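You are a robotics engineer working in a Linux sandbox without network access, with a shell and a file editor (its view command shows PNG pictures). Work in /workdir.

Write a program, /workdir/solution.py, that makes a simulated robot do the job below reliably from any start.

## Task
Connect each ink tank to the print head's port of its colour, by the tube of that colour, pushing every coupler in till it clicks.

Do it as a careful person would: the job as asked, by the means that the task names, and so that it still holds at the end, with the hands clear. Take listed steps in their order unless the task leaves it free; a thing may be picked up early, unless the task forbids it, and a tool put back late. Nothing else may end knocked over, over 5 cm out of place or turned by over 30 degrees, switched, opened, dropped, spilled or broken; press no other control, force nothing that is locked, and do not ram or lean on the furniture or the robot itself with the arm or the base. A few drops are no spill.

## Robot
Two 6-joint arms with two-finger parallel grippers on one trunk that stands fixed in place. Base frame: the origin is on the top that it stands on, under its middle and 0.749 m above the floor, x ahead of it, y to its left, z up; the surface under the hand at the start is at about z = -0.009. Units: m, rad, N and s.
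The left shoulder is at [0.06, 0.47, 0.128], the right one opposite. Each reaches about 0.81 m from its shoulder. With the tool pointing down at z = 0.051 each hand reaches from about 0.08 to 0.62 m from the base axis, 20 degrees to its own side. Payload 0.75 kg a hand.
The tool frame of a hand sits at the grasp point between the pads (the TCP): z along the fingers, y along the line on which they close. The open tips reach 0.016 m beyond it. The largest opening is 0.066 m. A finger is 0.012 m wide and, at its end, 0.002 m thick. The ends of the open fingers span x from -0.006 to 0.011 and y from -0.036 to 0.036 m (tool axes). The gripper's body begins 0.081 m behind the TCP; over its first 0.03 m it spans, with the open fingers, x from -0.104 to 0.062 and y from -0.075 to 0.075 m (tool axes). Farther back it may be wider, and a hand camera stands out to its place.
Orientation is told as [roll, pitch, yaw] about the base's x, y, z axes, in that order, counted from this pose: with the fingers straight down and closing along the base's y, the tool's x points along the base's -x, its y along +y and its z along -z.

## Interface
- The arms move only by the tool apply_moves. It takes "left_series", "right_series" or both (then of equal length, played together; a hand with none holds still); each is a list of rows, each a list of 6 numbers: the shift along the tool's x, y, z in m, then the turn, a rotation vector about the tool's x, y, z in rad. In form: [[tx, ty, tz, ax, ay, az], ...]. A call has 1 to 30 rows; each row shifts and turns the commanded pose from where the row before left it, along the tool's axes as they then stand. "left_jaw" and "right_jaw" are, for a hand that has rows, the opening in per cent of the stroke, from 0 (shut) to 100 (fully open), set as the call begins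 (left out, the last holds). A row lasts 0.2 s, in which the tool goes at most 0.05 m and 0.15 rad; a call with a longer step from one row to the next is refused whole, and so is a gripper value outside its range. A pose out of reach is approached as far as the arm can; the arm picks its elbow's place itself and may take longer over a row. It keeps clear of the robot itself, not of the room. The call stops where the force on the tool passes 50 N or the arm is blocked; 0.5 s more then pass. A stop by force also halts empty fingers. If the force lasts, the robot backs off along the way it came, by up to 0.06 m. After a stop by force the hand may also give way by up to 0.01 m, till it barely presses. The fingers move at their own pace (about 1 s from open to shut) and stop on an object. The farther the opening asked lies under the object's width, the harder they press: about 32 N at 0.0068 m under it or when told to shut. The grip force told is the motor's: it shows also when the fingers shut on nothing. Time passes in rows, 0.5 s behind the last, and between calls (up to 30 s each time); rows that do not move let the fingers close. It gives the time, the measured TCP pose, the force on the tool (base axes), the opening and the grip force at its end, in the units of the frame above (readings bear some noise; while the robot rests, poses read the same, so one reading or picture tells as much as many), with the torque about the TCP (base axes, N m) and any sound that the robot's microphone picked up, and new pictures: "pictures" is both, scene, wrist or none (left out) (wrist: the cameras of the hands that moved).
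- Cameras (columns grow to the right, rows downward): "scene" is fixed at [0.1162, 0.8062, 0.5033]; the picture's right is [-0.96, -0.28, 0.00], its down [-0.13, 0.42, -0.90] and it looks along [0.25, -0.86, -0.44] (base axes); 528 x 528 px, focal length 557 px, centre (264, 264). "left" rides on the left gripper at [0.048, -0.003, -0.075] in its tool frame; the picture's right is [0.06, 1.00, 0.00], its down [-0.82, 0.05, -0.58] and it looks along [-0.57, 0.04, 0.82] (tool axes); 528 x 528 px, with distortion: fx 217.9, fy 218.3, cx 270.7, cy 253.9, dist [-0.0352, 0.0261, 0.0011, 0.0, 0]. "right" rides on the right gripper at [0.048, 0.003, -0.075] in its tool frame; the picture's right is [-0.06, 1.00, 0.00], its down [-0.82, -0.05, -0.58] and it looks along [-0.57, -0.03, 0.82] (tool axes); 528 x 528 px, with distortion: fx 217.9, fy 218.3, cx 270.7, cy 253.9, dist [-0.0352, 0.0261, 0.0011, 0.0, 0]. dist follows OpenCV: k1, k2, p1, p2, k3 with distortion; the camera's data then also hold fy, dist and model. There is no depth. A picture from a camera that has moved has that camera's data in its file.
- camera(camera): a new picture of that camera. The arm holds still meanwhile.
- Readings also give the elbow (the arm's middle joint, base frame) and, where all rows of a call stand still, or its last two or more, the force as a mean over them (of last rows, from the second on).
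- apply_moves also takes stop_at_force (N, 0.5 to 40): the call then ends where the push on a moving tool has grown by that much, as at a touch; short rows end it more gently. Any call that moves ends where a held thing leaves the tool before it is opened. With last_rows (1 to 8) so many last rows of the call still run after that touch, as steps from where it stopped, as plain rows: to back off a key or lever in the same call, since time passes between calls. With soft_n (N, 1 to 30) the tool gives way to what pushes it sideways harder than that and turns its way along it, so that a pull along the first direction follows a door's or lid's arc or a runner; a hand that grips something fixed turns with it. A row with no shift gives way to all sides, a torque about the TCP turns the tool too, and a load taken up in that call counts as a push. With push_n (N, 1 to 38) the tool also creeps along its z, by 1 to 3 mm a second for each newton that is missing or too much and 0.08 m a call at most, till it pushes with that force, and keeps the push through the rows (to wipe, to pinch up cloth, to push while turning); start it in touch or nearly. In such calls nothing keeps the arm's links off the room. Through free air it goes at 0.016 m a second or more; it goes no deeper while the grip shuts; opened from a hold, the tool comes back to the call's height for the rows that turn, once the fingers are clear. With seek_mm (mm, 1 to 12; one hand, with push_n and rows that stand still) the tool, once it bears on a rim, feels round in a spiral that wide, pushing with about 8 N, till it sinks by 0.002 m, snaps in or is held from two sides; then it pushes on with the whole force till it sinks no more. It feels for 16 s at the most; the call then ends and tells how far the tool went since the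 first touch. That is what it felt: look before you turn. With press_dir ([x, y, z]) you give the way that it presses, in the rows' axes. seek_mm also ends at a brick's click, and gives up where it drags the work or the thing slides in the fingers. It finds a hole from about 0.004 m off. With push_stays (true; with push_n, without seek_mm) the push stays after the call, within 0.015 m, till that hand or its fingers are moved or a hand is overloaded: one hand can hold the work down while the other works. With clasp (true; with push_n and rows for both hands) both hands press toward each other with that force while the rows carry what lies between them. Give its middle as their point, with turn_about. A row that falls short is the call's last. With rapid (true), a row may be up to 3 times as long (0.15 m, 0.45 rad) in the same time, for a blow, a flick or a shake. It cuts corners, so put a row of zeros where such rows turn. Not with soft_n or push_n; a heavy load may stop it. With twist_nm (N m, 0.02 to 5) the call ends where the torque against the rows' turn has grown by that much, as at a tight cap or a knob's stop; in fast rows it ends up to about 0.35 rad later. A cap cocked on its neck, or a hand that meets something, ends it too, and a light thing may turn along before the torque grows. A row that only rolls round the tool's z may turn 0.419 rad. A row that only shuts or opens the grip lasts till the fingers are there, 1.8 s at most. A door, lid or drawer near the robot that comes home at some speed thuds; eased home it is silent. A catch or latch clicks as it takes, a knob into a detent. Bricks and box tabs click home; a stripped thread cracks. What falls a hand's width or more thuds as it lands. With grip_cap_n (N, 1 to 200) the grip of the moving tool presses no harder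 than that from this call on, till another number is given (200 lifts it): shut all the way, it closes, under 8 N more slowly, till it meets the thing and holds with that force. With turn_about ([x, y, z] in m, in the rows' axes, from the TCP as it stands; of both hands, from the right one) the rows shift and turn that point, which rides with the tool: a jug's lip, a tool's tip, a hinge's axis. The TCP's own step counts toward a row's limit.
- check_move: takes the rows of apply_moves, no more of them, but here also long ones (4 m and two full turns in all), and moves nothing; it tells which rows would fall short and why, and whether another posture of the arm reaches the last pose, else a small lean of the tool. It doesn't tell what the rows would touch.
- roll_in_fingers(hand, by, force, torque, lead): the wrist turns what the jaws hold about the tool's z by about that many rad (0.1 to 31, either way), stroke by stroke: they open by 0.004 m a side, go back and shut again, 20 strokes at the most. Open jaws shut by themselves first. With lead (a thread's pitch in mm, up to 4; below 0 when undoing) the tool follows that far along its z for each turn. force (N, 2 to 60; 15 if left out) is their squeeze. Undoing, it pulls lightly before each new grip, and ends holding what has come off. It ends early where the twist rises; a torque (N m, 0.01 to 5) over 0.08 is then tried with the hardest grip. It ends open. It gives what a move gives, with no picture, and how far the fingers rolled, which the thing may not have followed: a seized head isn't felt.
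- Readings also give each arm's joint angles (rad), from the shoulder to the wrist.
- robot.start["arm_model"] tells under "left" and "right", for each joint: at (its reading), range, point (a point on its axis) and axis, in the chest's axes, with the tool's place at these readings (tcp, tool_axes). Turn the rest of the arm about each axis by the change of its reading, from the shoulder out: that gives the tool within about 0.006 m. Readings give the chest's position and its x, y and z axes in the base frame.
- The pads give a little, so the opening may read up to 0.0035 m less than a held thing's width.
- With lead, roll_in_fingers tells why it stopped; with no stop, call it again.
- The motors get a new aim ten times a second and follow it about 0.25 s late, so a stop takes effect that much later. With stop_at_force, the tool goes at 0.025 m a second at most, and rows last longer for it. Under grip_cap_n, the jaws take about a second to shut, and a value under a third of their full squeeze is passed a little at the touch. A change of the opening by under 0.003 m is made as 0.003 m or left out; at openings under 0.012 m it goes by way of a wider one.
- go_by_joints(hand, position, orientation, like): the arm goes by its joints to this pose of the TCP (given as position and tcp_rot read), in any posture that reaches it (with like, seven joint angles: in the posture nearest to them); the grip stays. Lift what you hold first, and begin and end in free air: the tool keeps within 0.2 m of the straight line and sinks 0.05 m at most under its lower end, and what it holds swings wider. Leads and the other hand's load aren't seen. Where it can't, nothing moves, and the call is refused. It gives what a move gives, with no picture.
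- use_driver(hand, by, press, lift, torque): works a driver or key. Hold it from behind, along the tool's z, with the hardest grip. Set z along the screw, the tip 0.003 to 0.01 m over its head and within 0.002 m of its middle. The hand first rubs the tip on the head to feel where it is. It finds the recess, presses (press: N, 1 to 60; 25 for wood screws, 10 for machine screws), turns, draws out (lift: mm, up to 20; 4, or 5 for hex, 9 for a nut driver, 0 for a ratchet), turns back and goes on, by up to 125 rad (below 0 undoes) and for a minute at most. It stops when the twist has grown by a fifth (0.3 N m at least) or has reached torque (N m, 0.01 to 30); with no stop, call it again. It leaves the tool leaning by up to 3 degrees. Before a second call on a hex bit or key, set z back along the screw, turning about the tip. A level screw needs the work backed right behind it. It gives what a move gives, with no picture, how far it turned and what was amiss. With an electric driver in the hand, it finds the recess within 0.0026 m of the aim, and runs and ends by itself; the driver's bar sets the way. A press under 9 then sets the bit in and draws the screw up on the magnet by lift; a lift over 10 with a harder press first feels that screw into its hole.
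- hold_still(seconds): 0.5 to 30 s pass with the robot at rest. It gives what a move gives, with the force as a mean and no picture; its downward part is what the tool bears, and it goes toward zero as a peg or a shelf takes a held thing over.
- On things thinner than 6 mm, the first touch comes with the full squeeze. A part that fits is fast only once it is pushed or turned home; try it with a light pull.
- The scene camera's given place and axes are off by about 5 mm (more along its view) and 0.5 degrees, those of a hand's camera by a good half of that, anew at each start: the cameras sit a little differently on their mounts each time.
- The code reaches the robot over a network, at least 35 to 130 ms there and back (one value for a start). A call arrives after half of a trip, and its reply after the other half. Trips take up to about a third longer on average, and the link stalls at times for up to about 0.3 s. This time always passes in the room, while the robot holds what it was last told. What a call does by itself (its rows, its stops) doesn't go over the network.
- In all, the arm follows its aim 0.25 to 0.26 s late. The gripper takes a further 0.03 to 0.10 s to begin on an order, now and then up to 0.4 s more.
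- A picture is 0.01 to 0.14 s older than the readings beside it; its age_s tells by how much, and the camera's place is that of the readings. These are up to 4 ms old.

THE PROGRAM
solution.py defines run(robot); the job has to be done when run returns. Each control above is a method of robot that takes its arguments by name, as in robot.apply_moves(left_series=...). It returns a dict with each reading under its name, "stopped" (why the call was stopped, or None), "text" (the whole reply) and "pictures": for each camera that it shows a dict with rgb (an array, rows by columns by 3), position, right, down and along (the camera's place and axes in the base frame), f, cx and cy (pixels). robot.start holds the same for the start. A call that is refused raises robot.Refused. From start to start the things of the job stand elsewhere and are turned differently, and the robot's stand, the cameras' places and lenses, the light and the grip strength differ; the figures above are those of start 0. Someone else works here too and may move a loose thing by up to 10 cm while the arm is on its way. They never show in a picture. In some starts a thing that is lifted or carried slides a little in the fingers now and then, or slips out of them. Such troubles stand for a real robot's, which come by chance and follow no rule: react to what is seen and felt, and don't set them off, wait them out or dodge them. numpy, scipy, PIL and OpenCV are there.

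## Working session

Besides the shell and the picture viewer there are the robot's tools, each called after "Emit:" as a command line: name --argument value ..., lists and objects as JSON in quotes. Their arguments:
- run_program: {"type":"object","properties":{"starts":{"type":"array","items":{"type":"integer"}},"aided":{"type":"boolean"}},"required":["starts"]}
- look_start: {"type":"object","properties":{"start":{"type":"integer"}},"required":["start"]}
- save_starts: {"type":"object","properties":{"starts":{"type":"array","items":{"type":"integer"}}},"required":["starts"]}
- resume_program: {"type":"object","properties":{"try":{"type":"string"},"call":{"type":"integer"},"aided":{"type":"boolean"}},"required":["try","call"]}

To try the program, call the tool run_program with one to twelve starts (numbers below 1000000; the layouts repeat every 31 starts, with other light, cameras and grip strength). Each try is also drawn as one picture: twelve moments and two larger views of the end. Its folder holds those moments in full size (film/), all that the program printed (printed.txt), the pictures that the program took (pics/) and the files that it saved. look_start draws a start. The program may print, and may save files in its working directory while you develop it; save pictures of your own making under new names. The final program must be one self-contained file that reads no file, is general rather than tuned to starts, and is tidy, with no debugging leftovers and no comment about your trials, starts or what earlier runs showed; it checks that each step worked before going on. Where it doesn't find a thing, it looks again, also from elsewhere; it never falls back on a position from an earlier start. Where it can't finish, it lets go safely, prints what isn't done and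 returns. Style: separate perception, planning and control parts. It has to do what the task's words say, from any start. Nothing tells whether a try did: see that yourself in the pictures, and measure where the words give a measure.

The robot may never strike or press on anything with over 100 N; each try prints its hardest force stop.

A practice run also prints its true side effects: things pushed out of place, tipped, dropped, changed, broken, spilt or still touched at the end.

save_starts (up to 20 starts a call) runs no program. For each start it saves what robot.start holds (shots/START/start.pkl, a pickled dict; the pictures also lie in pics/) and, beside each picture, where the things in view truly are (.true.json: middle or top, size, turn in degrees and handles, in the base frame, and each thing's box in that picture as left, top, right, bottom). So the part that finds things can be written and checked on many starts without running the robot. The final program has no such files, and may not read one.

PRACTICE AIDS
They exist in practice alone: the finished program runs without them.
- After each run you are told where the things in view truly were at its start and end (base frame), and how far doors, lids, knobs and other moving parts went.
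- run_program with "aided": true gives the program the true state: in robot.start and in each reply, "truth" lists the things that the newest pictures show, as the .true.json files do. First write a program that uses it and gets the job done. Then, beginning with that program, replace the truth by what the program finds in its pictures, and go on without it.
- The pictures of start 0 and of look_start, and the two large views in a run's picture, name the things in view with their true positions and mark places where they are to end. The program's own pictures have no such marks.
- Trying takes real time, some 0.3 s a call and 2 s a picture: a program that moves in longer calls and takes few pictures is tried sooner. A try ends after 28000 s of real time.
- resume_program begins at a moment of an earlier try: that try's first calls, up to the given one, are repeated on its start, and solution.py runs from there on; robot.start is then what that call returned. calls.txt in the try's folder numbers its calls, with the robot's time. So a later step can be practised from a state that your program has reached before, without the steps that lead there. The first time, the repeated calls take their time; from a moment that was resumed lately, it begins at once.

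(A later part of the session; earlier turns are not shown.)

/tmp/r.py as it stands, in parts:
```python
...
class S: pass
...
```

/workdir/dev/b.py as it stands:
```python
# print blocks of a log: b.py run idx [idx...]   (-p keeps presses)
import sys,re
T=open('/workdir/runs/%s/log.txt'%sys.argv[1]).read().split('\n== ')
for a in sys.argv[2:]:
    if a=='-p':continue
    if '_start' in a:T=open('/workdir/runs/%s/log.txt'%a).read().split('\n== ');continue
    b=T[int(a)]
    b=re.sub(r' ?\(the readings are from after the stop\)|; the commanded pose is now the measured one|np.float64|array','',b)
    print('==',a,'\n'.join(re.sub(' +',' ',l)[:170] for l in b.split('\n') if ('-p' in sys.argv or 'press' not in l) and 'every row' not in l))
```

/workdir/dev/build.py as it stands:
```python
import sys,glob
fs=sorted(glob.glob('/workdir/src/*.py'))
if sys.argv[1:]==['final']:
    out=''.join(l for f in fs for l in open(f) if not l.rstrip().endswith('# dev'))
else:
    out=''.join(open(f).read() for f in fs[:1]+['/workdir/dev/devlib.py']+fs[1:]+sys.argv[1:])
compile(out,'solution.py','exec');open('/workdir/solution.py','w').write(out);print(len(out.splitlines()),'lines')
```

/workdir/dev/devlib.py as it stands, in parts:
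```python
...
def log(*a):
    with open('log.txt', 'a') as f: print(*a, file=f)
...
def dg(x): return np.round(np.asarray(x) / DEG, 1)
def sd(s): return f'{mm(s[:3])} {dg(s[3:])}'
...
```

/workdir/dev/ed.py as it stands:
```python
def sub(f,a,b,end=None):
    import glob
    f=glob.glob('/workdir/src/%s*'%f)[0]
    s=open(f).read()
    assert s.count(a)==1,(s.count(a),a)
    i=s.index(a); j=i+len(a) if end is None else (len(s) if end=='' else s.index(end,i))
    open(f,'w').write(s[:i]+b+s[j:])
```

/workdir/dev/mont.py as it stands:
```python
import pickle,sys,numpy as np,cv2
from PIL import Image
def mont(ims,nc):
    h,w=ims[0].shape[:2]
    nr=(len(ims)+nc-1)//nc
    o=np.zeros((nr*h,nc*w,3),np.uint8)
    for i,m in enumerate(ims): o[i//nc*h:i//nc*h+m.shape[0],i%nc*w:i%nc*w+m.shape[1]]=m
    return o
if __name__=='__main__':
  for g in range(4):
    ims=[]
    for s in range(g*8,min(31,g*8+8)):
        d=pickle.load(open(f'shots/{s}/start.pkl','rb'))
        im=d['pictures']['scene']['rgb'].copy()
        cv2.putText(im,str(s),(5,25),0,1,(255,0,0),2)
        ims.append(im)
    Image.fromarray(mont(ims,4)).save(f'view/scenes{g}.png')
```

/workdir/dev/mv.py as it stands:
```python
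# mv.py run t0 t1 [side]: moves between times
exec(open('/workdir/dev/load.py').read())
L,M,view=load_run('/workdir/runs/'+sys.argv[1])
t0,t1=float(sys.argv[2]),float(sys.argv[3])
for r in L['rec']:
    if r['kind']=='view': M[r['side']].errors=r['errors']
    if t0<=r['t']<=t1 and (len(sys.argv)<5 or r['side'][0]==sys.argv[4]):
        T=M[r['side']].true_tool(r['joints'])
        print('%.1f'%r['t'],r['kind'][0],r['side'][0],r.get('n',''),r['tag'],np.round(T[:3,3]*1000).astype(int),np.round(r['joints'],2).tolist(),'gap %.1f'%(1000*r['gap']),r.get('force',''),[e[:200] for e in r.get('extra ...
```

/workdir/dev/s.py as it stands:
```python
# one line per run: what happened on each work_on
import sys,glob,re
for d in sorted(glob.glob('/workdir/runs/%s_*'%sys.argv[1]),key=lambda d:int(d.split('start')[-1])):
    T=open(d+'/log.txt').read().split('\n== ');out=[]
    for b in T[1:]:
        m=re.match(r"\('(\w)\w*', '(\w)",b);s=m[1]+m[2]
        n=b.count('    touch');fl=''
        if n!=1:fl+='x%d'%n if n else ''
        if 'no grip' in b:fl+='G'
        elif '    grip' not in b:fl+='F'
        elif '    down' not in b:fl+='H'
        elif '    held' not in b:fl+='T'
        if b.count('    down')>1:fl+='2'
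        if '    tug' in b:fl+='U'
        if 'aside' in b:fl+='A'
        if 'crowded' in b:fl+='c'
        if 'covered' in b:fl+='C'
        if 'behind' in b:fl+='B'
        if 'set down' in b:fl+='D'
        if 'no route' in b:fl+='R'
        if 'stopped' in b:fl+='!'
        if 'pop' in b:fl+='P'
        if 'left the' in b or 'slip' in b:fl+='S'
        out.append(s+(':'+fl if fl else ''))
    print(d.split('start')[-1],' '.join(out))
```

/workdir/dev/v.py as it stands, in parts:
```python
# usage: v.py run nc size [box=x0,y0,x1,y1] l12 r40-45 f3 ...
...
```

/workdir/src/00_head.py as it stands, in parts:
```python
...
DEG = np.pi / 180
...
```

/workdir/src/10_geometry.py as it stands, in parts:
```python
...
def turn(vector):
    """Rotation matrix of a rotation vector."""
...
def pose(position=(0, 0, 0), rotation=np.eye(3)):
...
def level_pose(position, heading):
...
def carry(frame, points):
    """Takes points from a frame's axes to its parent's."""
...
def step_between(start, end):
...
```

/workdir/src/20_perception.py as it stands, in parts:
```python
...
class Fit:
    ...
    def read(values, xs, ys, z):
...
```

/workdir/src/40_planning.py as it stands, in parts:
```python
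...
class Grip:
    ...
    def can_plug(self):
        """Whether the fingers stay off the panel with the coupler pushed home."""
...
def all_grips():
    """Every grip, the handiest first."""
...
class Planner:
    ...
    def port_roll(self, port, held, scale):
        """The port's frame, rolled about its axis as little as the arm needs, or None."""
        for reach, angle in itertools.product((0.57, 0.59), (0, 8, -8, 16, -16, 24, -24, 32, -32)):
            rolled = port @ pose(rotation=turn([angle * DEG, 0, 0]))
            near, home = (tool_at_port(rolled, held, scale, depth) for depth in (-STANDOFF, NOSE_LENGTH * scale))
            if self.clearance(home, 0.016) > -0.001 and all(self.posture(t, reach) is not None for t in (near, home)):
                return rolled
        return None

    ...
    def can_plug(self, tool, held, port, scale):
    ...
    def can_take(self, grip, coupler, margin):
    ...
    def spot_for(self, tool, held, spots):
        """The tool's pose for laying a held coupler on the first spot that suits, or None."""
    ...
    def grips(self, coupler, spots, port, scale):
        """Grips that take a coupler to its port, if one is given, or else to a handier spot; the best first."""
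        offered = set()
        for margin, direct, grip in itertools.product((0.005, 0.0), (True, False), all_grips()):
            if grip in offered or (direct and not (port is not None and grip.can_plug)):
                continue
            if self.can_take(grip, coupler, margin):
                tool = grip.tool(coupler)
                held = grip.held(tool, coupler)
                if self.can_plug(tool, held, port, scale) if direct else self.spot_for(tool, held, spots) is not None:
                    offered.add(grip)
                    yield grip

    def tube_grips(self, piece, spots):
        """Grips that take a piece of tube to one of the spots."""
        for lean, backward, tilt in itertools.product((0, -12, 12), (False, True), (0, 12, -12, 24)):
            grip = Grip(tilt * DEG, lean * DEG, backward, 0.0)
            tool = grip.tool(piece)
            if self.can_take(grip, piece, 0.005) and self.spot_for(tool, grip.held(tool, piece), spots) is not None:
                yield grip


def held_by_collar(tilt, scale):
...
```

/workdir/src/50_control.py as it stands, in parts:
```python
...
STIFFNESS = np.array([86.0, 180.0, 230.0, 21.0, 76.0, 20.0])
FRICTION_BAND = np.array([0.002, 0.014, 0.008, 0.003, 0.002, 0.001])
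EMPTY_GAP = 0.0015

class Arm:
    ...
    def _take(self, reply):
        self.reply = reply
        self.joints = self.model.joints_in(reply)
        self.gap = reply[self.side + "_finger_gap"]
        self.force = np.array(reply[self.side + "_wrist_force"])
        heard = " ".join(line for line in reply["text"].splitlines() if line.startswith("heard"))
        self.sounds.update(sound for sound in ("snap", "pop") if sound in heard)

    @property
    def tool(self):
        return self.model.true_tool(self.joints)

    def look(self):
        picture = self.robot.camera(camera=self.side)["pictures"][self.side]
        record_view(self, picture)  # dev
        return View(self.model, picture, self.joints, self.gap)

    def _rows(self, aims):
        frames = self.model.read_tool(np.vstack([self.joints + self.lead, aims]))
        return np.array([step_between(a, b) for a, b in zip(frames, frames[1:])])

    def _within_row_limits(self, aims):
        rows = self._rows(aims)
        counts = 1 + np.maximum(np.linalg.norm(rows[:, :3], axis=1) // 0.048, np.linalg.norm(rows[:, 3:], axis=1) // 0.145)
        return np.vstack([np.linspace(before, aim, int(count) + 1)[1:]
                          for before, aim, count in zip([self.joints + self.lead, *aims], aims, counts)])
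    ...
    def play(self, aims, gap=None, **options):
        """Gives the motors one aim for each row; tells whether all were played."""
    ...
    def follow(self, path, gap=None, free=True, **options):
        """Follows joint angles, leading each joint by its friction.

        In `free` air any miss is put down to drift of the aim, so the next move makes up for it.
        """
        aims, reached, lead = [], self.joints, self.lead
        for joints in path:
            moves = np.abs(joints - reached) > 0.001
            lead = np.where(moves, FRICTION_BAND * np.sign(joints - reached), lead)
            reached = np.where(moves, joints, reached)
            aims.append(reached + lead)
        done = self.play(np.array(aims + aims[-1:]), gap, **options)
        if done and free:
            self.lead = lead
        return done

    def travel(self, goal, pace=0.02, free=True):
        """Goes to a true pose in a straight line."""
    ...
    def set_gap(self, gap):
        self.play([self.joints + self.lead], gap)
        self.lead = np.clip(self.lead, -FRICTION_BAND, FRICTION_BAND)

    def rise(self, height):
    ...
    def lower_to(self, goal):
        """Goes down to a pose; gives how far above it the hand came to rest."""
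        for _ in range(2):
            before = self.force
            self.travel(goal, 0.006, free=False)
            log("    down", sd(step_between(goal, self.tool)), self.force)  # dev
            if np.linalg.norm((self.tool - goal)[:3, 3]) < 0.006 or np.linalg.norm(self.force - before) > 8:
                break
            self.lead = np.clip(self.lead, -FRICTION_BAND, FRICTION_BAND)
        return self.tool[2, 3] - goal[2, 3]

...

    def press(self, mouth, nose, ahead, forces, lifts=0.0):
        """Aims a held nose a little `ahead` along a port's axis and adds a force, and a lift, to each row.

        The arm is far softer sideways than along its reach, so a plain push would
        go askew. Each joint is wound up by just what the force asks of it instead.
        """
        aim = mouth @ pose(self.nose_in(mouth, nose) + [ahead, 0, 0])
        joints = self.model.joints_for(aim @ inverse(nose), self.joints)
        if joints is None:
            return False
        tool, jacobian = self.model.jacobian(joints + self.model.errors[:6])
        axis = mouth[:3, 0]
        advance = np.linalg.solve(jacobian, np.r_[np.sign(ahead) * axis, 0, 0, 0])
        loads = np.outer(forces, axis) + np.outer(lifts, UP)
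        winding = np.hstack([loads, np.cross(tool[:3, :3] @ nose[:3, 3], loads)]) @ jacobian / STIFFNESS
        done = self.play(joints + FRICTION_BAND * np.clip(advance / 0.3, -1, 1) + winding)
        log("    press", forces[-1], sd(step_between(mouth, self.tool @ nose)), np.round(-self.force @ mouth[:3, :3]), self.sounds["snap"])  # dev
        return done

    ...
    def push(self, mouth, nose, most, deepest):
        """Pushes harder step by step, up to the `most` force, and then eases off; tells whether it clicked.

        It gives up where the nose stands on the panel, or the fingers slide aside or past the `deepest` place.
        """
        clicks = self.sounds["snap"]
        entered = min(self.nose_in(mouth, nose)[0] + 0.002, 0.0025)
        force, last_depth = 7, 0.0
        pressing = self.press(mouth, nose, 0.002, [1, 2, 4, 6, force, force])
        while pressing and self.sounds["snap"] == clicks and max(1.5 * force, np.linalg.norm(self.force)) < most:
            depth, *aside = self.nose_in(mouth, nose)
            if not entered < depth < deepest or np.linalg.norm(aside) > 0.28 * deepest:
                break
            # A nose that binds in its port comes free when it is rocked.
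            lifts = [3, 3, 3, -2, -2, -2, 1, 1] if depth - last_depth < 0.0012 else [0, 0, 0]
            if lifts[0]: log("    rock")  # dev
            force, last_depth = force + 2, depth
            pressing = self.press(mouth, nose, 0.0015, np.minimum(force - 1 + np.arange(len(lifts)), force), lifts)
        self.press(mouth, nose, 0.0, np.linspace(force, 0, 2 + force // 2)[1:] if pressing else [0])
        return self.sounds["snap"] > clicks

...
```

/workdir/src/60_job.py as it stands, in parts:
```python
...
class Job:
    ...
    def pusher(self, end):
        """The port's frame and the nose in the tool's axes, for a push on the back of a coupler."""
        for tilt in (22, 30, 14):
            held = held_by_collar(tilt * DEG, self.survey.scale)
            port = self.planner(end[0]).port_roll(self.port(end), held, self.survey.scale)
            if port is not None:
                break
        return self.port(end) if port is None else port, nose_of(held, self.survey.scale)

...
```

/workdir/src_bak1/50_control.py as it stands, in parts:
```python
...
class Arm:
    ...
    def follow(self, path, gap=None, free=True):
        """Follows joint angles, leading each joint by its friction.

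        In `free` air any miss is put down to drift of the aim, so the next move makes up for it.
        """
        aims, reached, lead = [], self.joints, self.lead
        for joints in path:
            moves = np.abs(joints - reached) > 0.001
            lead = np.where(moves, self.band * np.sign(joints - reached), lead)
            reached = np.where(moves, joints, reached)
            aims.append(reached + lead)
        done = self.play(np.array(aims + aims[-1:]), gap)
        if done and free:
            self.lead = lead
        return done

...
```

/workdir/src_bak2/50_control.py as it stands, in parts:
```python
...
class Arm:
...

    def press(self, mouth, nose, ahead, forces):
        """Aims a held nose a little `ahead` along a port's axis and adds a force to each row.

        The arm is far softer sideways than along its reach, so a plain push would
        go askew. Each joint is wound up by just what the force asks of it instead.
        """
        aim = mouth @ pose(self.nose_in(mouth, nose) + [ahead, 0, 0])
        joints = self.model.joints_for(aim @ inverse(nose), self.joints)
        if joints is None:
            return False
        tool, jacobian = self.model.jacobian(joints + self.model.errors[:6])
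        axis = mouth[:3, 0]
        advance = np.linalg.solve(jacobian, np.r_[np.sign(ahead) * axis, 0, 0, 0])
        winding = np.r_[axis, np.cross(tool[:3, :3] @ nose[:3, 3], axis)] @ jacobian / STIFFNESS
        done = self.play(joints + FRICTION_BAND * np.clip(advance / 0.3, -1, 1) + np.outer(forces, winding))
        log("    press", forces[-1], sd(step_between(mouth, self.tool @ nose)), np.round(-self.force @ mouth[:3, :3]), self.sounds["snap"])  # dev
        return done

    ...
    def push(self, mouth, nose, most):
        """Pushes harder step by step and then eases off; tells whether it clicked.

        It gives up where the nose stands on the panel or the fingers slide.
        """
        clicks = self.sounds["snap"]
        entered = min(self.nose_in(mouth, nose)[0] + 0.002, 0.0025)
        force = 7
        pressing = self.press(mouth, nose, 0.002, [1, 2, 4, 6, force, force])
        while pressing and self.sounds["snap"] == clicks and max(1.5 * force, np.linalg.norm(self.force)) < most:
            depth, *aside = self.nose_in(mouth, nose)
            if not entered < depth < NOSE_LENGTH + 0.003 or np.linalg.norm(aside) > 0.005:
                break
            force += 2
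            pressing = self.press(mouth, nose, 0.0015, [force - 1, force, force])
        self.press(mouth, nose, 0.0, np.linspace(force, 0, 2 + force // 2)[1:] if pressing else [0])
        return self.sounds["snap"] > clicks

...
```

View /workdir/view/m.png

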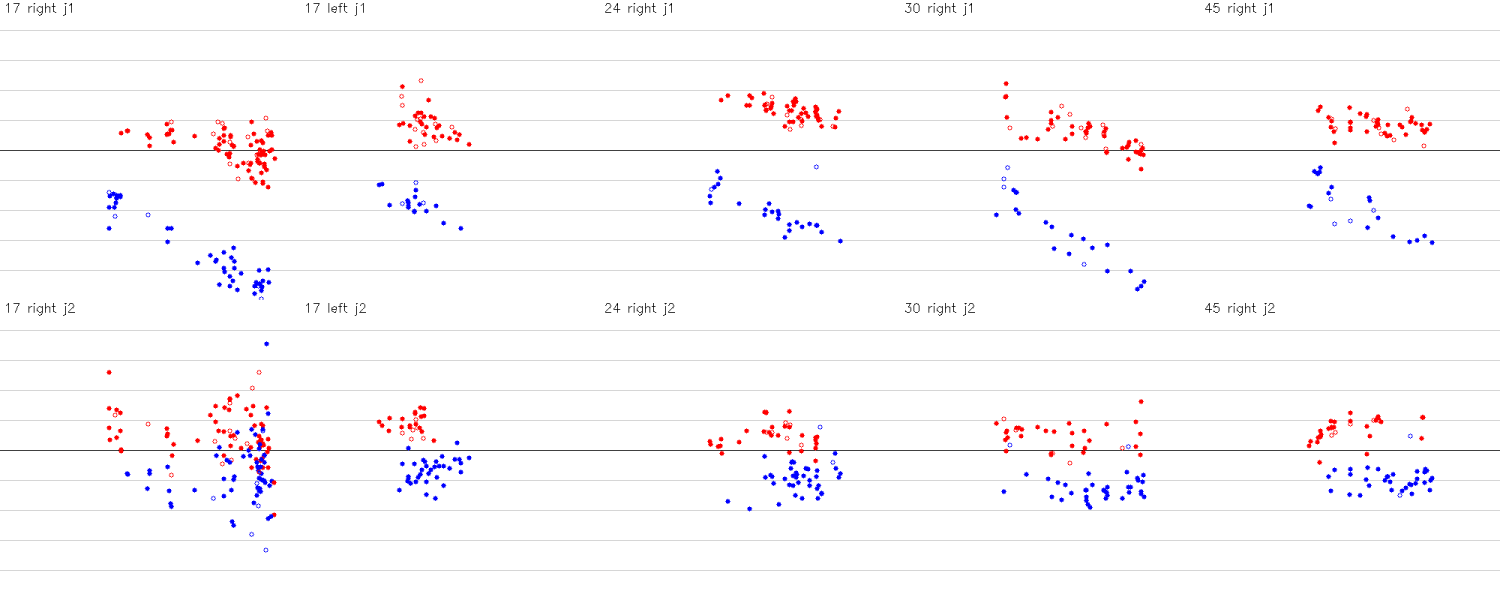

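```bash
cd /workdir && cat > /tmp/e3.py <<'EOF'
exec(open('/workdir/dev/ed.py').read())
sub('50','''    def press(self, mouth, nose, ahead, forces, lifts=0.0):
        """Aims a held nose a little `ahead` along a port's axis and adds a force, and a lift, to each row.
''','''    def press(self, mouth, nose, ahead, forces):
        """Aims a held nose a little `ahead` along a port's axis and adds a force to each row.
''')
sub('50','''        loads = np.outer''','''        winding = np.r_[axis, np.cross(tool[:3, :3] @ nose[:3, 3], axis)] @ jacobian / STIFFNESS
        done = self.play(joints + self.friction_band * np.clip(advance / 0.3, -1, 1) + np.outer(forces, winding))
''','''        log("    press"''')
sub('50','''        force, last_depth = 7, 0.0
''','''        force = 7
''')
sub('50','''            # A nose that binds''','''            force += 2
            pressing = self.press(mouth, nose, 0.0015, [force - 1, force, force])
''','''        self.press(mouth, nose, 0.0,''')
sub('50','''FRICTION_BAND = np.array([0.002, 0.014, 0.008, 0.003, 0.002, 0.001])
''','')
sub('50','''    def look(self):''','''    @property
    def friction_band(self):
        """How far each joint trails its aim; the shoulder's share grows with its load."""
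        lever = np.linalg.norm((carry(self.tool, [0, 0, -0.15]) - self.model.points[1])[:2])
        return np.array([0.002, 0.004 + 0.028 * lever, 0.008, 0.003, 0.002, 0.001])

    def _forget_strain(self):
        self.lead = np.clip(self.lead, -self.friction_band, self.friction_band)

    def look(self):''')
sub('50','''        aims, reached, lead = [], self.joints, self.lead
''','''        aims, reached, lead, band = [], self.joints, self.lead, self.friction_band
''')
sub('50','FRICTION_BAND * np.sign(joints - reached)','band * np.sign(joints - reached)')
sub('50','''            self.lead = lead
''','''            self.lead = lead * self.friction_band / band
''')
sub('50','''], gap)
        self.lead = np.clip(self.lead, -FRICTION_BAND, FRICTION_BAND)''','''], gap)
        self._forget_strain()''')
sub('50','''        for _ in range(2):
            before = self.force''','''        for _ in range(2):
            self._forget_strain()
            self.travel(goal, 0.006, free=False)
            log("    down", sd(step_between(goal, self.tool)), self.force)  # dev
            if self.tool[2, 3] - goal[2, 3] < 0.003 or self.force[2] > 5:
                break
''','''        return self.tool[2, 3] - goal[2, 3]''')
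sub('40','''itertools.product((0.57, 0.59), (0, 8, -8, 16, -16, 24, -24, 32, -32)):''','''itertools.product((0.57, 0.585, 0.597), sorted(range(-32, 33, 4), key=abs)):''')
sub('40','''        offered = set()
        for margin, direct, grip''','''        offered = set()
        # Each round asks for a clearance and, on the way to the port, for room to let the coupler sag in the fingers.
        rounds = (0.005, 6 * DEG), (0.005, 0.0), (0.005, None), (0.0, 0.0), (0.0, None)
        for (margin, sag), grip in itertools.product(rounds, all_grips()):
            direct = sag is not None
            if grip in offered or (direct and (port is None or not grip.can_plug)):
                continue
            if not self.can_take(grip, coupler, margin):
                continue
            tool = grip.tool(coupler)
            held = grip.held(tool, coupler)
            if direct:
                fits = all(self.can_plug(tool, held @ pose(rotation=turn([0, -pitch, 0])), port, scale) for pitch in {0.0, sag})
            else:
                fits = self.spot_for(tool, held, spots) is not None
            if fits:
                offered.add(grip)
                yield grip

''','''    def tube_grips''')
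sub('60','for tilt in (22, 30, 14):','for tilt in (22, 30, 14, 36):')
EOF
python3 /tmp/e3.py && grep -n FRICTION src/*.py; python3 dev/build.py; python3 dev/b.py 020_start24 2 3 4 020_start17 7 8 -p | grep -v "saw\|disc\|depth"; cat >> /tmp/r.py <<'EOF'
print('---')
import time
for c in (level_pose([.376,-.091,P.table+.007],-1.45),level_pose([.402,-.015,P.table+.007],-1.2)):
    t=time.time();g=list(itertools.islice(P.grips(c,[],port,S.scale),3));print([(dg(x.tilt).item(),dg(x.lean).item()) for x in g],time.time()-t)
t=time.time();print(len(list(P.grips(c,[],port,S.scale))),time.time()-t)
EOF
python3 /tmp/r.py | sed -n '/---/,$p'
```

```text
1888 lines
== 2 ('right', 'cyan') t 168 views 13 16
 grip 20.0 0.0 False clear 21.5
 down [-0.1 0.7 0.7] [-0.4 0.1 -0. ] [1.6 1.3 3.2]
 gap -0.3 33.2
 held [-1.7 -0.3 1.5] [ 0.7 -0.8 -1.3] 0.98 0.35 0.1
 held [-2.3 -0.3 1. ] [ 0.1 2.9 -2. ] 0.95 0.33 0.1
 near [-5.7 -0.9 -0. ]
 touch [-0.5 -0.4 -1.8]
 press 7 [ 3.5 -1.3 -1.7] [-0.5 -0.3 0.2] [16. 5. -0.] 0
 press 9 [ 4. -1.5 -1.7] [-0.7 -0.4 0.5] [26. 9. -0.] 0
 rock
 press 11 [ 5.3 -1.8 -1.4] [-1. -0.5 0.6] [30. 9. -0.] 0
 press 13 [ 5.4 -2. -1.4] [-1. -0.5 0.6] [32. 7. -2.] 0
 rock
 press 15 [ 5.9 -2. -1.4] [-1.2 -0.6 0.7] [40. 9. 1.] 0
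 press 0.0 [ 5.9 -0.5 -1.5] [-0.4 -0.2 0.1] [-0. -2. -5.] 0
 seat cyan [-5.7 -0.4 0.2] [-1. -0.9 0.5] 0.93 0.31 54
== 3 ('right', 'cyan') t 219 views 13 21
 seat cyan [-3.8 -0.6 -0.3] [ 0.8 -1.1 0.1] 0.90 0.38 54
 behind 0.0
 ! 227.6 right latch ['stopped in row 1 (right hand): the held thing left the tool']
 press 7 [ 5.2 0.5 -0.7] [ 0.3 0.4 -0.4] [ 1. -0. 1.] 0
 press 0 [ 5.8 0.3 -0.4] [ 0.1 0.2 -0.3] [-2. -3. -3.] 0
== 4 ('right', 'cyan') t 232 views 13 23
 seat cyan [-4.1 -0. 0. ] [ 0.7 -1.1 -0.7] 0.91 0.43 53
 behind 0.0
 press 7 [ 8.5 -0.6 0. ] [-0.4 -0.3 0.5] [14. 4. -2.] 0
 press 9 [12.1 -1.3 1. ] [-0.7 -0.5 1. ] [22. 4. 0.] 1
 press 0.0 [11.9 -0.4 0.9] [-0.4 -0.3 0.9] [-1. -2. -1.] 1
== 7 ('right', 'cyan') t 423 views 17 32
 seat cyan [-9.3 0.1 -0.1] [ 8.8 -0.9 1.4] 0.93 0.40 56
 behind 16.0
 press 7 [4.2 4.3 5.6] [ 0.1 -0. 0.3] [17. 2. -1.] 0
 press 0.0 [3.9 3.4 5.7] [-0.1 -0.1 -0. ] [1. 1. 1.] 0
== 8 ('right', 'cyan') t 439 views 17 34
 seat cyan [-5.2 2.2 0. ] [ 8.3 1.7 -0.1] 0.93 0.41 55
 behind 16.0
 press 7 [7. 1.3 2.6] [-0.4 -0.4 -0.5] [22. 11. -4.] 0
 press 9 [9.4 1.5 3.2] [-0.6 -0.4 0.2] [22. 4. -1.] 0
 press 11 [9.9 1.8 3.2] [-0.7 -0.4 0.1] [26. 6. -1.] 0
 rock
 press 13 [11.8 2.2 2.5] [-1.4 -0.5 0.5] [29. 0. -2.] 1
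 press 0.0 [11.5 0.6 1.9] [-0.6 0.1 -0.3] [ 8. 10. -3.] 1
---
[(32.0, 0.0), (32.0, 10.0), (32.0, 18.0)] 0.5318176746368408
[(32.0, 26.0), (26.0, 33.0), (32.0, 33.0)] 0.5862538814544678
6 2.0300021171569824
```

Emit:
run_program --starts '[48,79,55,59,61,31,32,33]'

```text
start 48: the program ran to its end; ended at 569 s after 307 calls; force stops 1, the hardest at 62 N; side effects: none; picture: runs/021_start48/film.png
truly, at the start (base frame, m): magenta ink tube middle [0.15, 0.099, -0.003]; magenta coupler middle [0.203, 0.355, 0.001], turned 23.0 degrees; magenta coupler middle [0.149, -0.159, 0.001], turned 111.0 degrees; black ink tube middle [0.272, 0.067, -0.003]; black coupler middle [0.258, 0.325, 0.006], turned 125.0 degrees; black coupler middle [0.28, -0.193, 0.001], turned 119.0 degrees; cyan ink tube middle [0.375, 0.23, -0.003]; cyan coupler middle [0.361, 0.492, 0.001], turned 79.0 degrees; cyan coupler middle [0.394, -0.033, 0.001], turned 94.0 degrees; yellow ink tube middle [0.324, 0.156, -0.002]; yellow coupler middle [0.22, 0.37, 0.003], turned 12.0 degrees; yellow coupler middle [0.377, -0.098, 0.002], turned -172.0 degrees
truly, at the end (base frame, m): magenta ink tube middle [0.328, 0.173, 0.027]; magenta coupler middle [0.397, 0.377, 0.04], turned -46.0 degrees; magenta coupler middle [0.441, -0.009, 0.04], turned -87.0 degrees; black ink tube middle [0.297, 0.144, 0.014]; black coupler middle [0.408, 0.275, 0.04], turned 46.0 degrees; black coupler middle [0.435, 0.032, 0.04], turned -86.0 degrees; cyan ink tube middle [0.313, 0.237, 0.013]; cyan coupler middle [0.391, 0.427, 0.039], turned 73.0 degrees; cyan coupler middle [0.432, 0.073, 0.039], turned -88.0 degrees; yellow ink tube middle [0.301, 0.187, 0.015]; yellow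 coupler middle [0.403, 0.326, 0.04], turned -11.0 degrees; yellow coupler middle [0.426, 0.115, 0.04], turned -84.0 degrees

start 79: the program ran to its end; ended at 618 s after 342 calls; force stops 0; side effects: none; picture: runs/021_start79/film.png
truly, at the start (base frame, m): magenta ink tube middle [0.152, 0.1, -0.003]; magenta coupler middle [0.203, 0.357, 0.001], turned -3.0 degrees; magenta coupler middle [0.145, -0.16, 0.001], turned 98.0 degrees; black ink tube middle [0.272, 0.066, -0.003]; black coupler middle [0.257, 0.325, 0.006], turned 135.0 degrees; black coupler middle [0.28, -0.194, 0.001], turned 113.0 degrees; cyan ink tube middle [0.378, 0.227, -0.003]; cyan coupler middle [0.361, 0.489, 0.001], turned 79.0 degrees; cyan coupler middle [0.389, -0.036, 0.001], turned 87.0 degrees; yellow ink tube middle [0.324, 0.155, -0.002]; yellow coupler middle [0.221, 0.371, 0.003], turned 11.0 degrees; yellow coupler middle [0.378, -0.098, 0.002], turned -172.0 degrees
truly, at the end (base frame, m): magenta ink tube middle [0.327, 0.172, 0.028]; magenta coupler middle [0.397, 0.376, 0.04], turned -123.0 degrees; magenta coupler middle [0.44, -0.01, 0.04], turned -83.0 degrees; black ink tube middle [0.298, 0.134, 0.016]; black coupler middle [0.409, 0.275, 0.04], turned -73.0 degrees; black coupler middle [0.437, 0.032, 0.04], turned -86.0 degrees; cyan ink tube middle [0.313, 0.237, 0.014]; cyan coupler middle [0.391, 0.427, 0.04], turned 6.0 degrees; cyan coupler middle [0.432, 0.074, 0.04], turned -85.0 degrees; yellow ink tube middle [0.296, 0.196, 0.013]; yellow coupler middle [0.403, 0.326, 0.04], turned 48.0 degrees; yellow coupler middle [0.426, 0.115, 0.04], turned -84.0 degrees

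start 55: the program ran to its end; ended at 604 s after 307 calls; force stops 0; side effects: none; picture: runs/021_start55/film.png
truly, at the start (base frame, m): magenta ink tube middle [0.209, 0.089, -0.004]; magenta coupler middle [0.191, 0.332, -0.001], turned -157.0 degrees; magenta coupler middle [0.226, -0.164, -0.001], turned 52.0 degrees; black ink tube middle [0.254, 0.024, -0.004]; black coupler middle [0.183, 0.273, 0.0], turned -60.0 degrees; black coupler middle [0.291, -0.236, -0.001], turned 109.0 degrees; cyan ink tube middle [0.444, -0.02, -0.005]; cyan coupler middle [0.438, 0.244, -0.001], turned 75.0 degrees; cyan coupler middle [0.451, -0.284, -0.001], turned 84.0 degrees; yellow ink tube middle [0.398, -0.085, -0.005]; yellow coupler middle [0.393, 0.168, -0.001], turned -36.0 degrees; yellow coupler middle [0.384, -0.343, -0.001], turned 136.0 degrees
truly, at the end (base frame, m): magenta ink tube middle [0.348, 0.012, 0.026]; magenta coupler middle [0.438, 0.209, 0.039], turned 121.0 degrees; magenta coupler middle [0.441, -0.181, 0.038], turned 162.0 degrees; black ink tube middle [0.314, -0.024, 0.014]; black coupler middle [0.439, 0.105, 0.039], turned 98.0 degrees; black coupler middle [0.44, -0.138, 0.039], turned 166.0 degrees; cyan ink tube middle [0.335, 0.083, 0.016]; cyan coupler middle [0.438, 0.261, 0.039], turned 44.0 degrees; cyan coupler middle [0.441, -0.095, 0.038], turned 120.0 degrees; yellow ink tube middle [0.314, 0.032, 0.011]; yellow coupler middle [0.439, 0.157, 0.039], turned 47.0 degrees; yellow coupler middle [0.441, -0.053, 0.039], turned 121.0 degrees; leaf print fabric bolt middle [0.691, -0.483, 0.017], turned -3.0 degrees

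start 59: the program ran to its end; ended at 567 s after 300 calls; force stops 0; side effects: none; picture: runs/021_start59/film.png
truly, at the start (base frame, m): magenta ink tube middle [0.126, -0.075, -0.005]; magenta coupler middle [0.094, 0.187, -0.001], turned 74.0 degrees; magenta coupler middle [0.14, -0.339, -0.001], turned 88.0 degrees; black ink tube middle [0.274, -0.086, -0.004]; black coupler middle [0.309, 0.173, -0.001], turned -106.0 degrees; black coupler middle [0.184, -0.323, -0.001], turned -4.0 degrees; cyan ink tube middle [0.31, 0.113, -0.005]; cyan coupler middle [0.399, 0.339, -0.001], turned 5.0 degrees; cyan coupler middle [0.357, -0.135, -0.001], turned 104.0 degrees; yellow ink tube middle [0.388, -0.103, -0.005]; yellow coupler middle [0.407, 0.158, -0.001], turned 78.0 degrees; yellow coupler middle [0.309, -0.353, -0.001], turned -134.0 degrees
truly, at the end (base frame, m): magenta ink tube middle [0.316, 0.006, 0.024]; magenta coupler middle [0.424, 0.198, 0.04], turned 85.0 degrees; magenta coupler middle [0.398, -0.194, 0.04], turned 129.0 degrees; black ink tube middle [0.301, 0.01, 0.018]; black coupler middle [0.418, 0.091, 0.04], turned 11.0 degrees; black coupler middle [0.401, -0.15, 0.04], turned 94.0 degrees; cyan ink tube middle [0.316, 0.082, 0.013]; cyan coupler middle [0.429, 0.252, 0.04], turned -35.0 degrees; cyan coupler middle [0.404, -0.106, 0.04], turned 141.0 degrees; yellow ink tube middle [0.347, 0.026, 0.014]; yellow coupler middle [0.421, 0.145, 0.04], turned -35.0 degrees; yellow coupler middle [0.407, -0.062, 0.04], turned 85.0 degrees; leaf print fabric bolt middle [0.627, -0.512, 0.016], turned -7.0 degrees

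start 61: the program ran to its end; ended at 768 s after 399 calls; force stops 0; side effects: none; picture: runs/021_start61/film.png
truly, at the start (base frame, m): magenta ink tube middle [0.116, -0.013, 0.001]; magenta coupler middle [0.089, 0.242, 0.005], turned 92.0 degrees; magenta coupler middle [0.029, -0.245, 0.005], turned 25.0 degrees; black ink tube middle [0.171, 0.137, 0.002]; black coupler middle [0.159, 0.385, 0.005], turned 123.0 degrees; black coupler middle [0.097, -0.11, 0.005], turned -102.0 degrees; cyan ink tube middle [0.319, 0.159, 0.001]; cyan coupler middle [0.381, 0.409, 0.005], turned 26.0 degrees; cyan coupler middle [0.33, -0.102, 0.005], turned 88.0 degrees; yellow ink tube middle [0.299, -0.015, 0.001]; yellow coupler middle [0.282, 0.247, 0.005], turned 101.0 degrees; yellow coupler middle [0.366, -0.255, 0.005], turned 50.0 degrees; leaf print fabric bolt middle [0.54, -0.449, 0.021], turned -10.0 degrees
truly, at the end (base frame, m): magenta ink tube middle [0.26, 0.085, 0.031]; magenta coupler middle [0.373, 0.269, 0.045], turned 39.0 degrees; magenta coupler middle [0.329, -0.118, 0.045], turned 123.0 degrees; black ink tube middle [0.223, 0.062, 0.019]; black coupler middle [0.362, 0.166, 0.045], turned 90.0 degrees; black coupler middle [0.333, -0.076, 0.044], turned 142.0 degrees; cyan ink tube middle [0.258, 0.15, 0.02]; cyan coupler middle [0.379, 0.32, 0.045], turned -96.0 degrees; cyan coupler middle [0.338, -0.035, 0.045], turned -41.0 degrees; yellow ink tube middle [0.23, 0.113, 0.018]; yellow coupler middle [0.367, 0.217, 0.044], turned -18.0 degrees; yellow coupler middle [0.342, 0.008, 0.044], turned 175.0 degrees; leaf print fabric bolt middle [0.54, -0.449, 0.021], turned -10.0 degrees; table sign middle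 [0.669, 0.583, 0.049], turned -83.0 degrees

start 31: the program ran to its end; ended at 571 s after 295 calls; force stops 0; side effects: none; picture: runs/021_start31/film.png
truly, at the start (base frame, m): magenta ink tube middle [0.118, 0.1, -0.006]; magenta coupler middle [0.23, 0.334, -0.001], turned -14.0 degrees; magenta coupler middle [0.1, -0.145, -0.001], turned 120.0 degrees; black ink tube middle [0.247, 0.002, -0.006]; black coupler middle [0.261, 0.259, -0.001], turned -39.0 degrees; black coupler middle [0.223, -0.259, -0.001], turned 66.0 degrees; cyan ink tube middle [0.262, 0.116, -0.004]; cyan coupler middle [0.371, 0.348, -0.001], turned 52.0 degrees; cyan coupler middle [0.291, -0.115, -0.001], turned -44.0 degrees; yellow ink tube middle [0.403, 0.054, -0.006]; yellow coupler middle [0.375, 0.304, -0.001], turned -2.0 degrees; yellow coupler middle [0.331, -0.194, -0.001], turned 66.0 degrees
truly, at the end (base frame, m): magenta ink tube middle [0.352, 0.084, 0.028]; magenta coupler middle [0.457, 0.275, 0.041], turned -169.0 degrees; magenta coupler middle [0.429, -0.117, 0.04], turned 77.0 degrees; black ink tube middle [0.314, 0.044, 0.014]; black coupler middle [0.449, 0.167, 0.04], turned 38.0 degrees; black coupler middle [0.432, -0.073, 0.04], turned 151.0 degrees; cyan ink tube middle [0.346, 0.155, 0.02]; cyan coupler middle [0.461, 0.329, 0.04], turned 1.0 degrees; cyan coupler middle [0.435, -0.029, 0.04], turned 88.0 degrees; yellow ink tube middle [0.316, 0.12, 0.011]; yellow coupler middle [0.453, 0.221, 0.04], turned 6.0 degrees; yellow coupler middle [0.438, 0.015, 0.04], turned -106.0 degrees; leaf print fabric bolt middle [0.657, -0.436, 0.018], turned -7.0 degrees

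start 32: the program ran to its end; ended at 519 s after 265 calls; force stops 0; side effects: none; picture: runs/021_start32/film.png
truly, at the start (base frame, m): magenta ink tube middle [0.13, 0.099, 0.002]; magenta coupler middle [0.159, 0.354, 0.007], turned 102.0 degrees; magenta coupler middle [0.101, -0.157, 0.007], turned 120.0 degrees; black ink tube middle [0.222, 0.159, 0.002]; black coupler middle [0.23, 0.402, 0.007], turned 149.0 degrees; black coupler middle [0.217, -0.074, 0.007], turned -110.0 degrees; cyan ink tube middle [0.294, 0.074, 0.002]; cyan coupler middle [0.36, 0.308, 0.007], turned 70.0 degrees; cyan coupler middle [0.372, -0.155, 0.007], turned -69.0 degrees; yellow ink tube middle [0.415, -0.03, 0.002]; yellow coupler middle [0.362, 0.226, 0.007], turned 169.0 degrees; yellow coupler middle [0.422, -0.291, 0.007], turned 93.0 degrees
truly, at the end (base frame, m): magenta ink tube middle [0.331, 0.075, 0.034]; magenta coupler middle [0.428, 0.27, 0.047], turned -92.0 degrees; magenta coupler middle [0.416, -0.121, 0.047], turned -32.0 degrees; black ink tube middle [0.295, 0.051, 0.022]; black coupler middle [0.426, 0.164, 0.047], turned 36.0 degrees; black coupler middle [0.418, -0.078, 0.047], turned 46.0 degrees; cyan ink tube middle [0.326, 0.154, 0.02]; cyan coupler middle [0.43, 0.323, 0.047], turned -16.0 degrees; cyan coupler middle [0.419, -0.035, 0.047], turned 116.0 degrees; yellow ink tube middle [0.296, 0.107, 0.02]; yellow coupler middle [0.427, 0.217, 0.047], turned 21.0 degrees; yellow coupler middle [0.42, 0.008, 0.047], turned -99.0 degrees; leaf print fabric bolt middle [0.655, -0.432, 0.023], turned -5.0 degrees

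start 33: the program ran to its end; ended at 548 s after 261 calls; force stops 0; side effects: none; picture: runs/021_start33/film.png
truly, at the start (base frame, m): magenta ink tube middle [0.133, -0.021, 0.002]; magenta coupler middle [0.212, 0.224, 0.006], turned -31.0 degrees; magenta coupler middle [0.102, -0.267, 0.006], turned 150.0 degrees; black ink tube middle [0.11, 0.024, 0.002]; black coupler middle [0.119, 0.282, 0.006], turned 98.0 degrees; black coupler middle [0.207, -0.201, 0.006], turned 28.0 degrees; cyan ink tube middle [0.297, 0.075, 0.001]; cyan coupler middle [0.256, 0.337, 0.006], turned 90.0 degrees; cyan coupler middle [0.314, -0.186, 0.006], turned -4.0 degrees; yellow ink tube middle [0.347, 0.131, 0.001]; yellow coupler middle [0.303, 0.392, 0.006], turned 88.0 degrees; yellow coupler middle [0.392, -0.13, 0.006], turned 98.0 degrees
truly, at the end (base frame, m): magenta ink tube middle [0.304, 0.054, 0.035]; magenta coupler middle [0.379, 0.258, 0.047], turned -144.0 degrees; magenta coupler middle [0.412, -0.134, 0.047], turned 145.0 degrees; black ink tube middle [0.272, 0.017, 0.02]; black coupler middle [0.388, 0.15, 0.047], turned 172.0 degrees; black coupler middle [0.409, -0.09, 0.047], turned 127.0 degrees; cyan ink tube middle [0.29, 0.121, 0.019]; cyan coupler middle [0.374, 0.312, 0.047], turned 153.0 degrees; cyan coupler middle [0.405, -0.046, 0.047], turned 167.0 degrees; yellow ink tube middle [0.263, 0.086, 0.02]; yellow coupler middle [0.383, 0.204, 0.047], turned 11.0 degrees; yellow coupler middle [0.401, -0.002, 0.047], turned -152.0 degrees; table sign middle [0.608, 0.624, 0.046], turned -71.0 degrees; leaf print fabric bolt middle [0.688, -0.413, 0.023], turned 2.0 degrees
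```

```bash
cd /workdir && cat > dev/r.sh <<'EOF'
cd /workdir; python3 dev/s.py $1; cat runs/$1_*/printed.txt; grep "!" runs/$1_*/log.txt | cut -c10-150; python3 dev/p.py $1 | grep -v "depth\|aside\|^force" | cut -c1-200 | tr -s ' '
EOF
bash dev/r.sh 021
```

```text
31 ly ry:x3 lc rc rb lb rm lm:x2
32 ry ly rc lc lb rb lm rm:2
33 ry ly rc lc rb lb rm lm
48 rc:2 lc lc:FB ry ly:2D ly:! rb lb rm lm
55 rc rc:FB lc:G lc:GUD ry ly lc rb lb lm rm
59 rc ry ly:D ly lb:c lc lc:FB rb rm lm
61 rc:2D ry ly:D ly:T2 ly:T2 lc rc ly lb:T2 lb:H rb lb rm:2D rm lm
79 rc lc:D lc ry:x2 ly:2D ly rb lb:2 lb:FB rm lm
start48/log.txt:   ! 316.2 left take ["left hand out of reach, approached as far as the arm can: row 3 (row 3: the arm would meet the robot's
start48/log.txt:   ! 316.9 left take ["left hand out of reach, approached as far as the arm can: row 1 (row 1: the arm would meet the robot's
start48/log.txt:   ! 338.5 left take ['stopped in row 1 (left hand): the force on the tool passed its limit at 62 N (the readings are from af
start61/log.txt:   ! 463.6 left take ["left hand out of reach, approached as far as the arm can: row 3 (row 3: the arm would meet the robot's
start61/log.txt:   ! 464.4 left take ["left hand out of reach, approached as far as the arm can: row 1 (row 1: the arm would meet the robot's
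start61/log.txt:   ! 465.2 left take ["left hand out of reach, approached as far as the arm can: row 1 (row 1: the arm would meet the robot's
start61/log.txt:   ! 466.0 left take ["left hand out of reach, approached as far as the arm can: row 1 (row 1: the arm would meet the robot's
start61/log.txt:   ! 466.8 left take ["left hand out of reach, approached as far as the arm can: row 1 (row 1: the arm would meet the robot's
60 8
touch ok [[-0.5 0.1 0.5 0.9 1.6]
 [-1. -0.5 -0.1 0.3 1.2]
 [-1.3 -0.8 -0.5 0. 0.8]]
touch miss [-0.8 1. 3.3] [-0.3 1.5 0.5] [-0.3 0. -0.9] [-0.8 1.3 -1.1]
021_start48 2 30.5 7:2.3/-2.8/13 9:4.8/-2.9/19 11:6.3/-2.7/28 13:7.2/-3.0/34 15:8.5/-2.6/42
021_start55 1 32.5 7:3.3/-1.0/17 9:4.8/-0.9/26 11:5.7/-1.0/28 13:7.4/-0.7/33 15:8.1/-0.7/34 17:8.2/-0.7/40
021_start59 6 33.4 7:2.4/-3.2/14 9:4.9/-3.1/21 11:6.0/-3.1/30 13:6.8/-3.2/35
021_start79 8 27.7 7:4.5/0.2/13 9:6.4/0.5/23 11:6.8/0.5/29 13:7.1/0.5/30 15:8.3/0.7/36 17:10.1/0.8/39
```

```bash
cd /workdir && python3 dev/b.py 021_start48 5 6 021_start61 3 4 5 9 10 12 | grep -v "disc\|depth\|near\|touch" | cut -c1-130; python3 dev/mv.py 021_start48 308 341 l | cut -c1-130
```

```text
== 5 ('left', 'yellow') t 292 views 20 21
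 saw lb(252,333,0,90|0.52) lm(200,351,0,85|1.17) ly(215,471,0,91|1.12)
 grip 20.0 10.0 False clear 33.0
 saw ly(214,471,0,90|1.25)
 ! 316.2 left take ["left hand out of reach, approached as far as the arm can: row 3 (row 3: the arm would meet the robot's body; 
 down [-0.9 0. -3.1] [ 0.1 -0.3 0. ] [ 1. -0.5 4.2]
 ! 316.9 left take ["left hand out of reach, approached as far as the arm can: row 1 (row 1: the arm would meet the robot's body; 
 down [-1.1 0.1 -2.8] [ 0.1 -0.3 0. ] [ 0.9 -1.2 3.5]
 gap 3.8 29.3
 held [-0.1 0.2 1. ] [ 1.9 -2.5 0.2] 0.81 0.48 33.2
 set down (([265. , 471.9, 0.7]), (80.0))
== 6 ('left', 'yellow') t 326 views 23 21
 saw ly(267,474,0,70|1.13)
 grip 20.0 0.0 False clear 45.6
 saw ly(268,475,0,69|1.23)
 down [-0.9 -0.4 -1.6] [-0.1 0. -0.2] [-6.4 -5.6 21.9]
 ! 338.5 left take ['stopped in row 1 (left hand): the force on the tool passed its limit at 62 N']
 gap -0.3 29.3
 held [-1.1 0.3 1.2] [-0.8 3.5 -0.2] 1.00 0.36 0.0
 held [-1.5 0.1 1.4] [-0.3 4.2 0. ] 1.00 0.32 0.0
== 3 ('left', 'yellow') t 218 views 14 20
 saw lc(381,411,0,63|0.78) ly(290,264,0,75|0.87)
 grip 20.0 0.0 False clear 23.3
 saw ly(290,267,0,76|1.09)
 down [-1.6 0.3 -2.4] [ 0.3 0.2 -0.2] [-3.1 0.3 11.4]
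 gap -0.7 33.2
 held [-1.7 0.3 0.9] [-0.6 -8.5 0.8] 1.00 0.23 0.0
 set down (([240.2, 289.9, 5.1]), (60.0))
== 4 ('left', 'yellow') t 254 views 17 20
 saw lb(159,381,0,112|0.77) lc(381,409,0,69|0.93) ly(245,290,0,57|1.13)
 grip 20.0 0.0 False clear 76.3
 saw ly(246,291,0,56|1.08)
 down [-1.6 0.5 -1.6] [0. 0. 0.] [ 2. -1.2 4. ]
 gap 5.3 32.9
 down [ 1.5 -0.1 1. ] [-0.2 0.1 -0. ] [ 0.6 -0.4 -5.7]
 gap 5.3 32.7
== 5 ('left', 'yellow') t 277 views 19 20
 saw lm(91,238,0,102|0.60) ly(245,289,0,55|1.14) rc(147,-52,0,-108|0.57)
 grip 14.0 0.0 False clear 74.5
 saw ly(246,291,0,56|1.22)
 down [ 0.1 0.1 -0.3] [ 0.1 -0.1 -0. ] [ 0.9 -1.6 4.3]
 gap 5.3 32.6
 down [ 1.3 -1.7 0.9] [ 0.2 0.1 -0.1] [-0.1 0.2 -4.6]
 gap 5.3 33.1
== 9 ('left', 'black') t 448 views 29 25
 saw lb(162,387,0,108|0.94) lm(90,239,0,100|0.92)
 grip 20.0 10.0 False clear 22.4
 saw lb(163,387,0,110|0.80)
 ! 463.6 left take ["left hand out of reach, approached as far as the arm can: row 3 (row 3: the arm would meet the robot's body; 
 ! 464.4 left take ["left hand out of reach, approached as far as the arm can: row 1 (row 1: the arm would meet the robot's body; 
 ! 465.2 left take ["left hand out of reach, approached as far as the arm can: row 1 (row 1: the arm would meet the robot's body; 
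 ! 466.0 left take ["left hand out of reach, approached as far as the arm can: row 1 (row 1: the arm would meet the robot's body; 
 down [ -8.6 0.6 -21.2] [ 0.2 -0.2 0.4] [ 0.9 -0.5 4.5]
 ! 466.8 left take ["left hand out of reach, approached as far as the arm can: row 1 (row 1: the arm would meet the robot's body; 
 down [ -8.6 0.6 -21.2] [ 0.2 -0.2 0.4] [-0.3 -0.3 3.4]
== 10 ('left', 'black') t 468 views 31 25
 saw lb(162,387,0,109|0.99)
 grip 20.0 33.0 False clear 35.2
 saw 
== 12 ('left', 'black') t 535 views 33 29
 saw lb(167,370,0,86|1.03) lm(89,238,0,95|0.87)
 grip 26.0 0.0 False clear 31.5
 saw lb(168,369,0,86|1.16)
 down [ 0.3 -0.3 -0.9] [-0.1 0. -0. ] [-1. -2.1 3.8]
 gap -0.7 32.9
 held [ 1.4 0.2 -1.8] [-0.7 -0.9 0.1] 0.59 0.27 0.0
 held [ 1.4 0.1 -2. ] [-0.2 -0.3 0.3] 0.62 0.30 0.0
312.4 m l  hover [225 468  53] [0.37, -0.26, 2.55, -0.36, 1.12, 2.02] gap 25.8 [-0.2 -0.7  3.1] []
312.4 v l 22 hover [225 468  53] [0.37, -0.26, 2.55, -0.36, 1.12, 2.02] gap 25.8  []
314.1 m l  take [221 470  32] [0.37, -0.21, 2.6, -0.38, 1.02, 2.04] gap 25.8 [ 1.2 -0.3  3.2] []
315.0 m l  take [220 471  31] [0.38, -0.2, 2.6, -0.38, 1.02, 2.05] gap 25.8 [1.2 0.  2.3] []
316.2 m l  take [217 470  17] [0.39, -0.16, 2.62, -0.4, 0.96, 2.08] gap 25.8 [ 1.  -0.5  4.2] ["left hand out of reach, approached
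316.9 m l  take [217 471  17] [0.39, -0.16, 2.62, -0.4, 0.96, 2.08] gap 25.8 [ 0.9 -1.2  3.5] ["left hand out of reach, approached
317.9 m l  take [216 471  16] [0.39, -0.15, 2.63, -0.4, 0.96, 2.08] gap 18.0 [-0.6  0.2  5.6] []
319.4 m l  take [220 471  52] [0.38, -0.25, 2.55, -0.36, 1.14, 2.0] gap 18.0 [-0.6  0.  -5. ] []
319.4 v l 23 take [220 471  52] [0.38, -0.25, 2.55, -0.36, 1.14, 2.0] gap 18.0  []
322.0 m l  down [264 473  35] [0.33, -0.27, 2.62, -0.49, 0.81, 1.95] gap 18.0 [-1.  -0.3  2.7] []
323.3 m l  down [266 471  16] [0.34, -0.2, 2.64, -0.53, 0.72, 2.0] gap 17.3 [ 2.1 -1.1  5.1] []
324.3 m l  down [265 471  15] [0.33, -0.2, 2.64, -0.53, 0.72, 2.0] gap 28.2 [-0.9  1.3  1.3] []
325.8 m l  down [263 471  55] [0.33, -0.34, 2.58, -0.45, 0.91, 1.89] gap 28.2 [ 1.  -0.1 -5.9] []
329.4 m l  find [268 476 151] [0.07, -0.53, 2.33, -0.14, 1.25, 0.88] gap 66.0 [ 1.4 -2.1 -4.1] []
329.4 v l 24 find [268 476 151] [0.07, -0.53, 2.33, -0.14, 1.25, 0.88] gap 66.0  []
331.1 m l  hover [268 476 152] [0.07, -0.53, 2.33, -0.14, 1.25, 0.88] gap 23.5 [ 1.2  0.  -3.7] []
334.4 m l  hover [267 475  53] [0.36, -0.32, 2.59, -0.53, 0.89, 1.81] gap 23.5 [0.  0.5 3.5] []
334.4 v l 25 hover [267 475  53] [0.36, -0.32, 2.59, -0.53, 0.89, 1.81] gap 23.5  []
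336.1 m l  take [269 473  30] [0.36, -0.25, 2.63, -0.57, 0.77, 1.86] gap 23.5 [ 0.4 -0.7  4.7] []
337.6 m l  take [269 474  13] [0.36, -0.18, 2.65, -0.61, 0.7, 1.92] gap 24.5 [-6.4 -5.6 21.9] []
338.5 m l  take [265 475  13] [0.36, -0.18, 2.65, -0.6, 0.72, 1.91] gap 13.9 [-3.4 -1.7 10.4] ['stopped in row 1 (left hand): the 
340.0 m l  take [265 475  51] [0.36, -0.32, 2.6, -0.52, 0.89, 1.79] gap 13.6 [ 0.5  1.6 -6. ] []
340.0 v l 26 take [265 475  51] [0.36, -0.32, 2.6, -0.52, 0.89, 1.79] gap 13.6  []
```

```bash
cd /workdir && python3 dev/v.py 021_start48 4 340 box=150,130,390,370 l22 l23 l25 l26 021_start61 l16 l17 l19 l21
```

```text
(no output)
```

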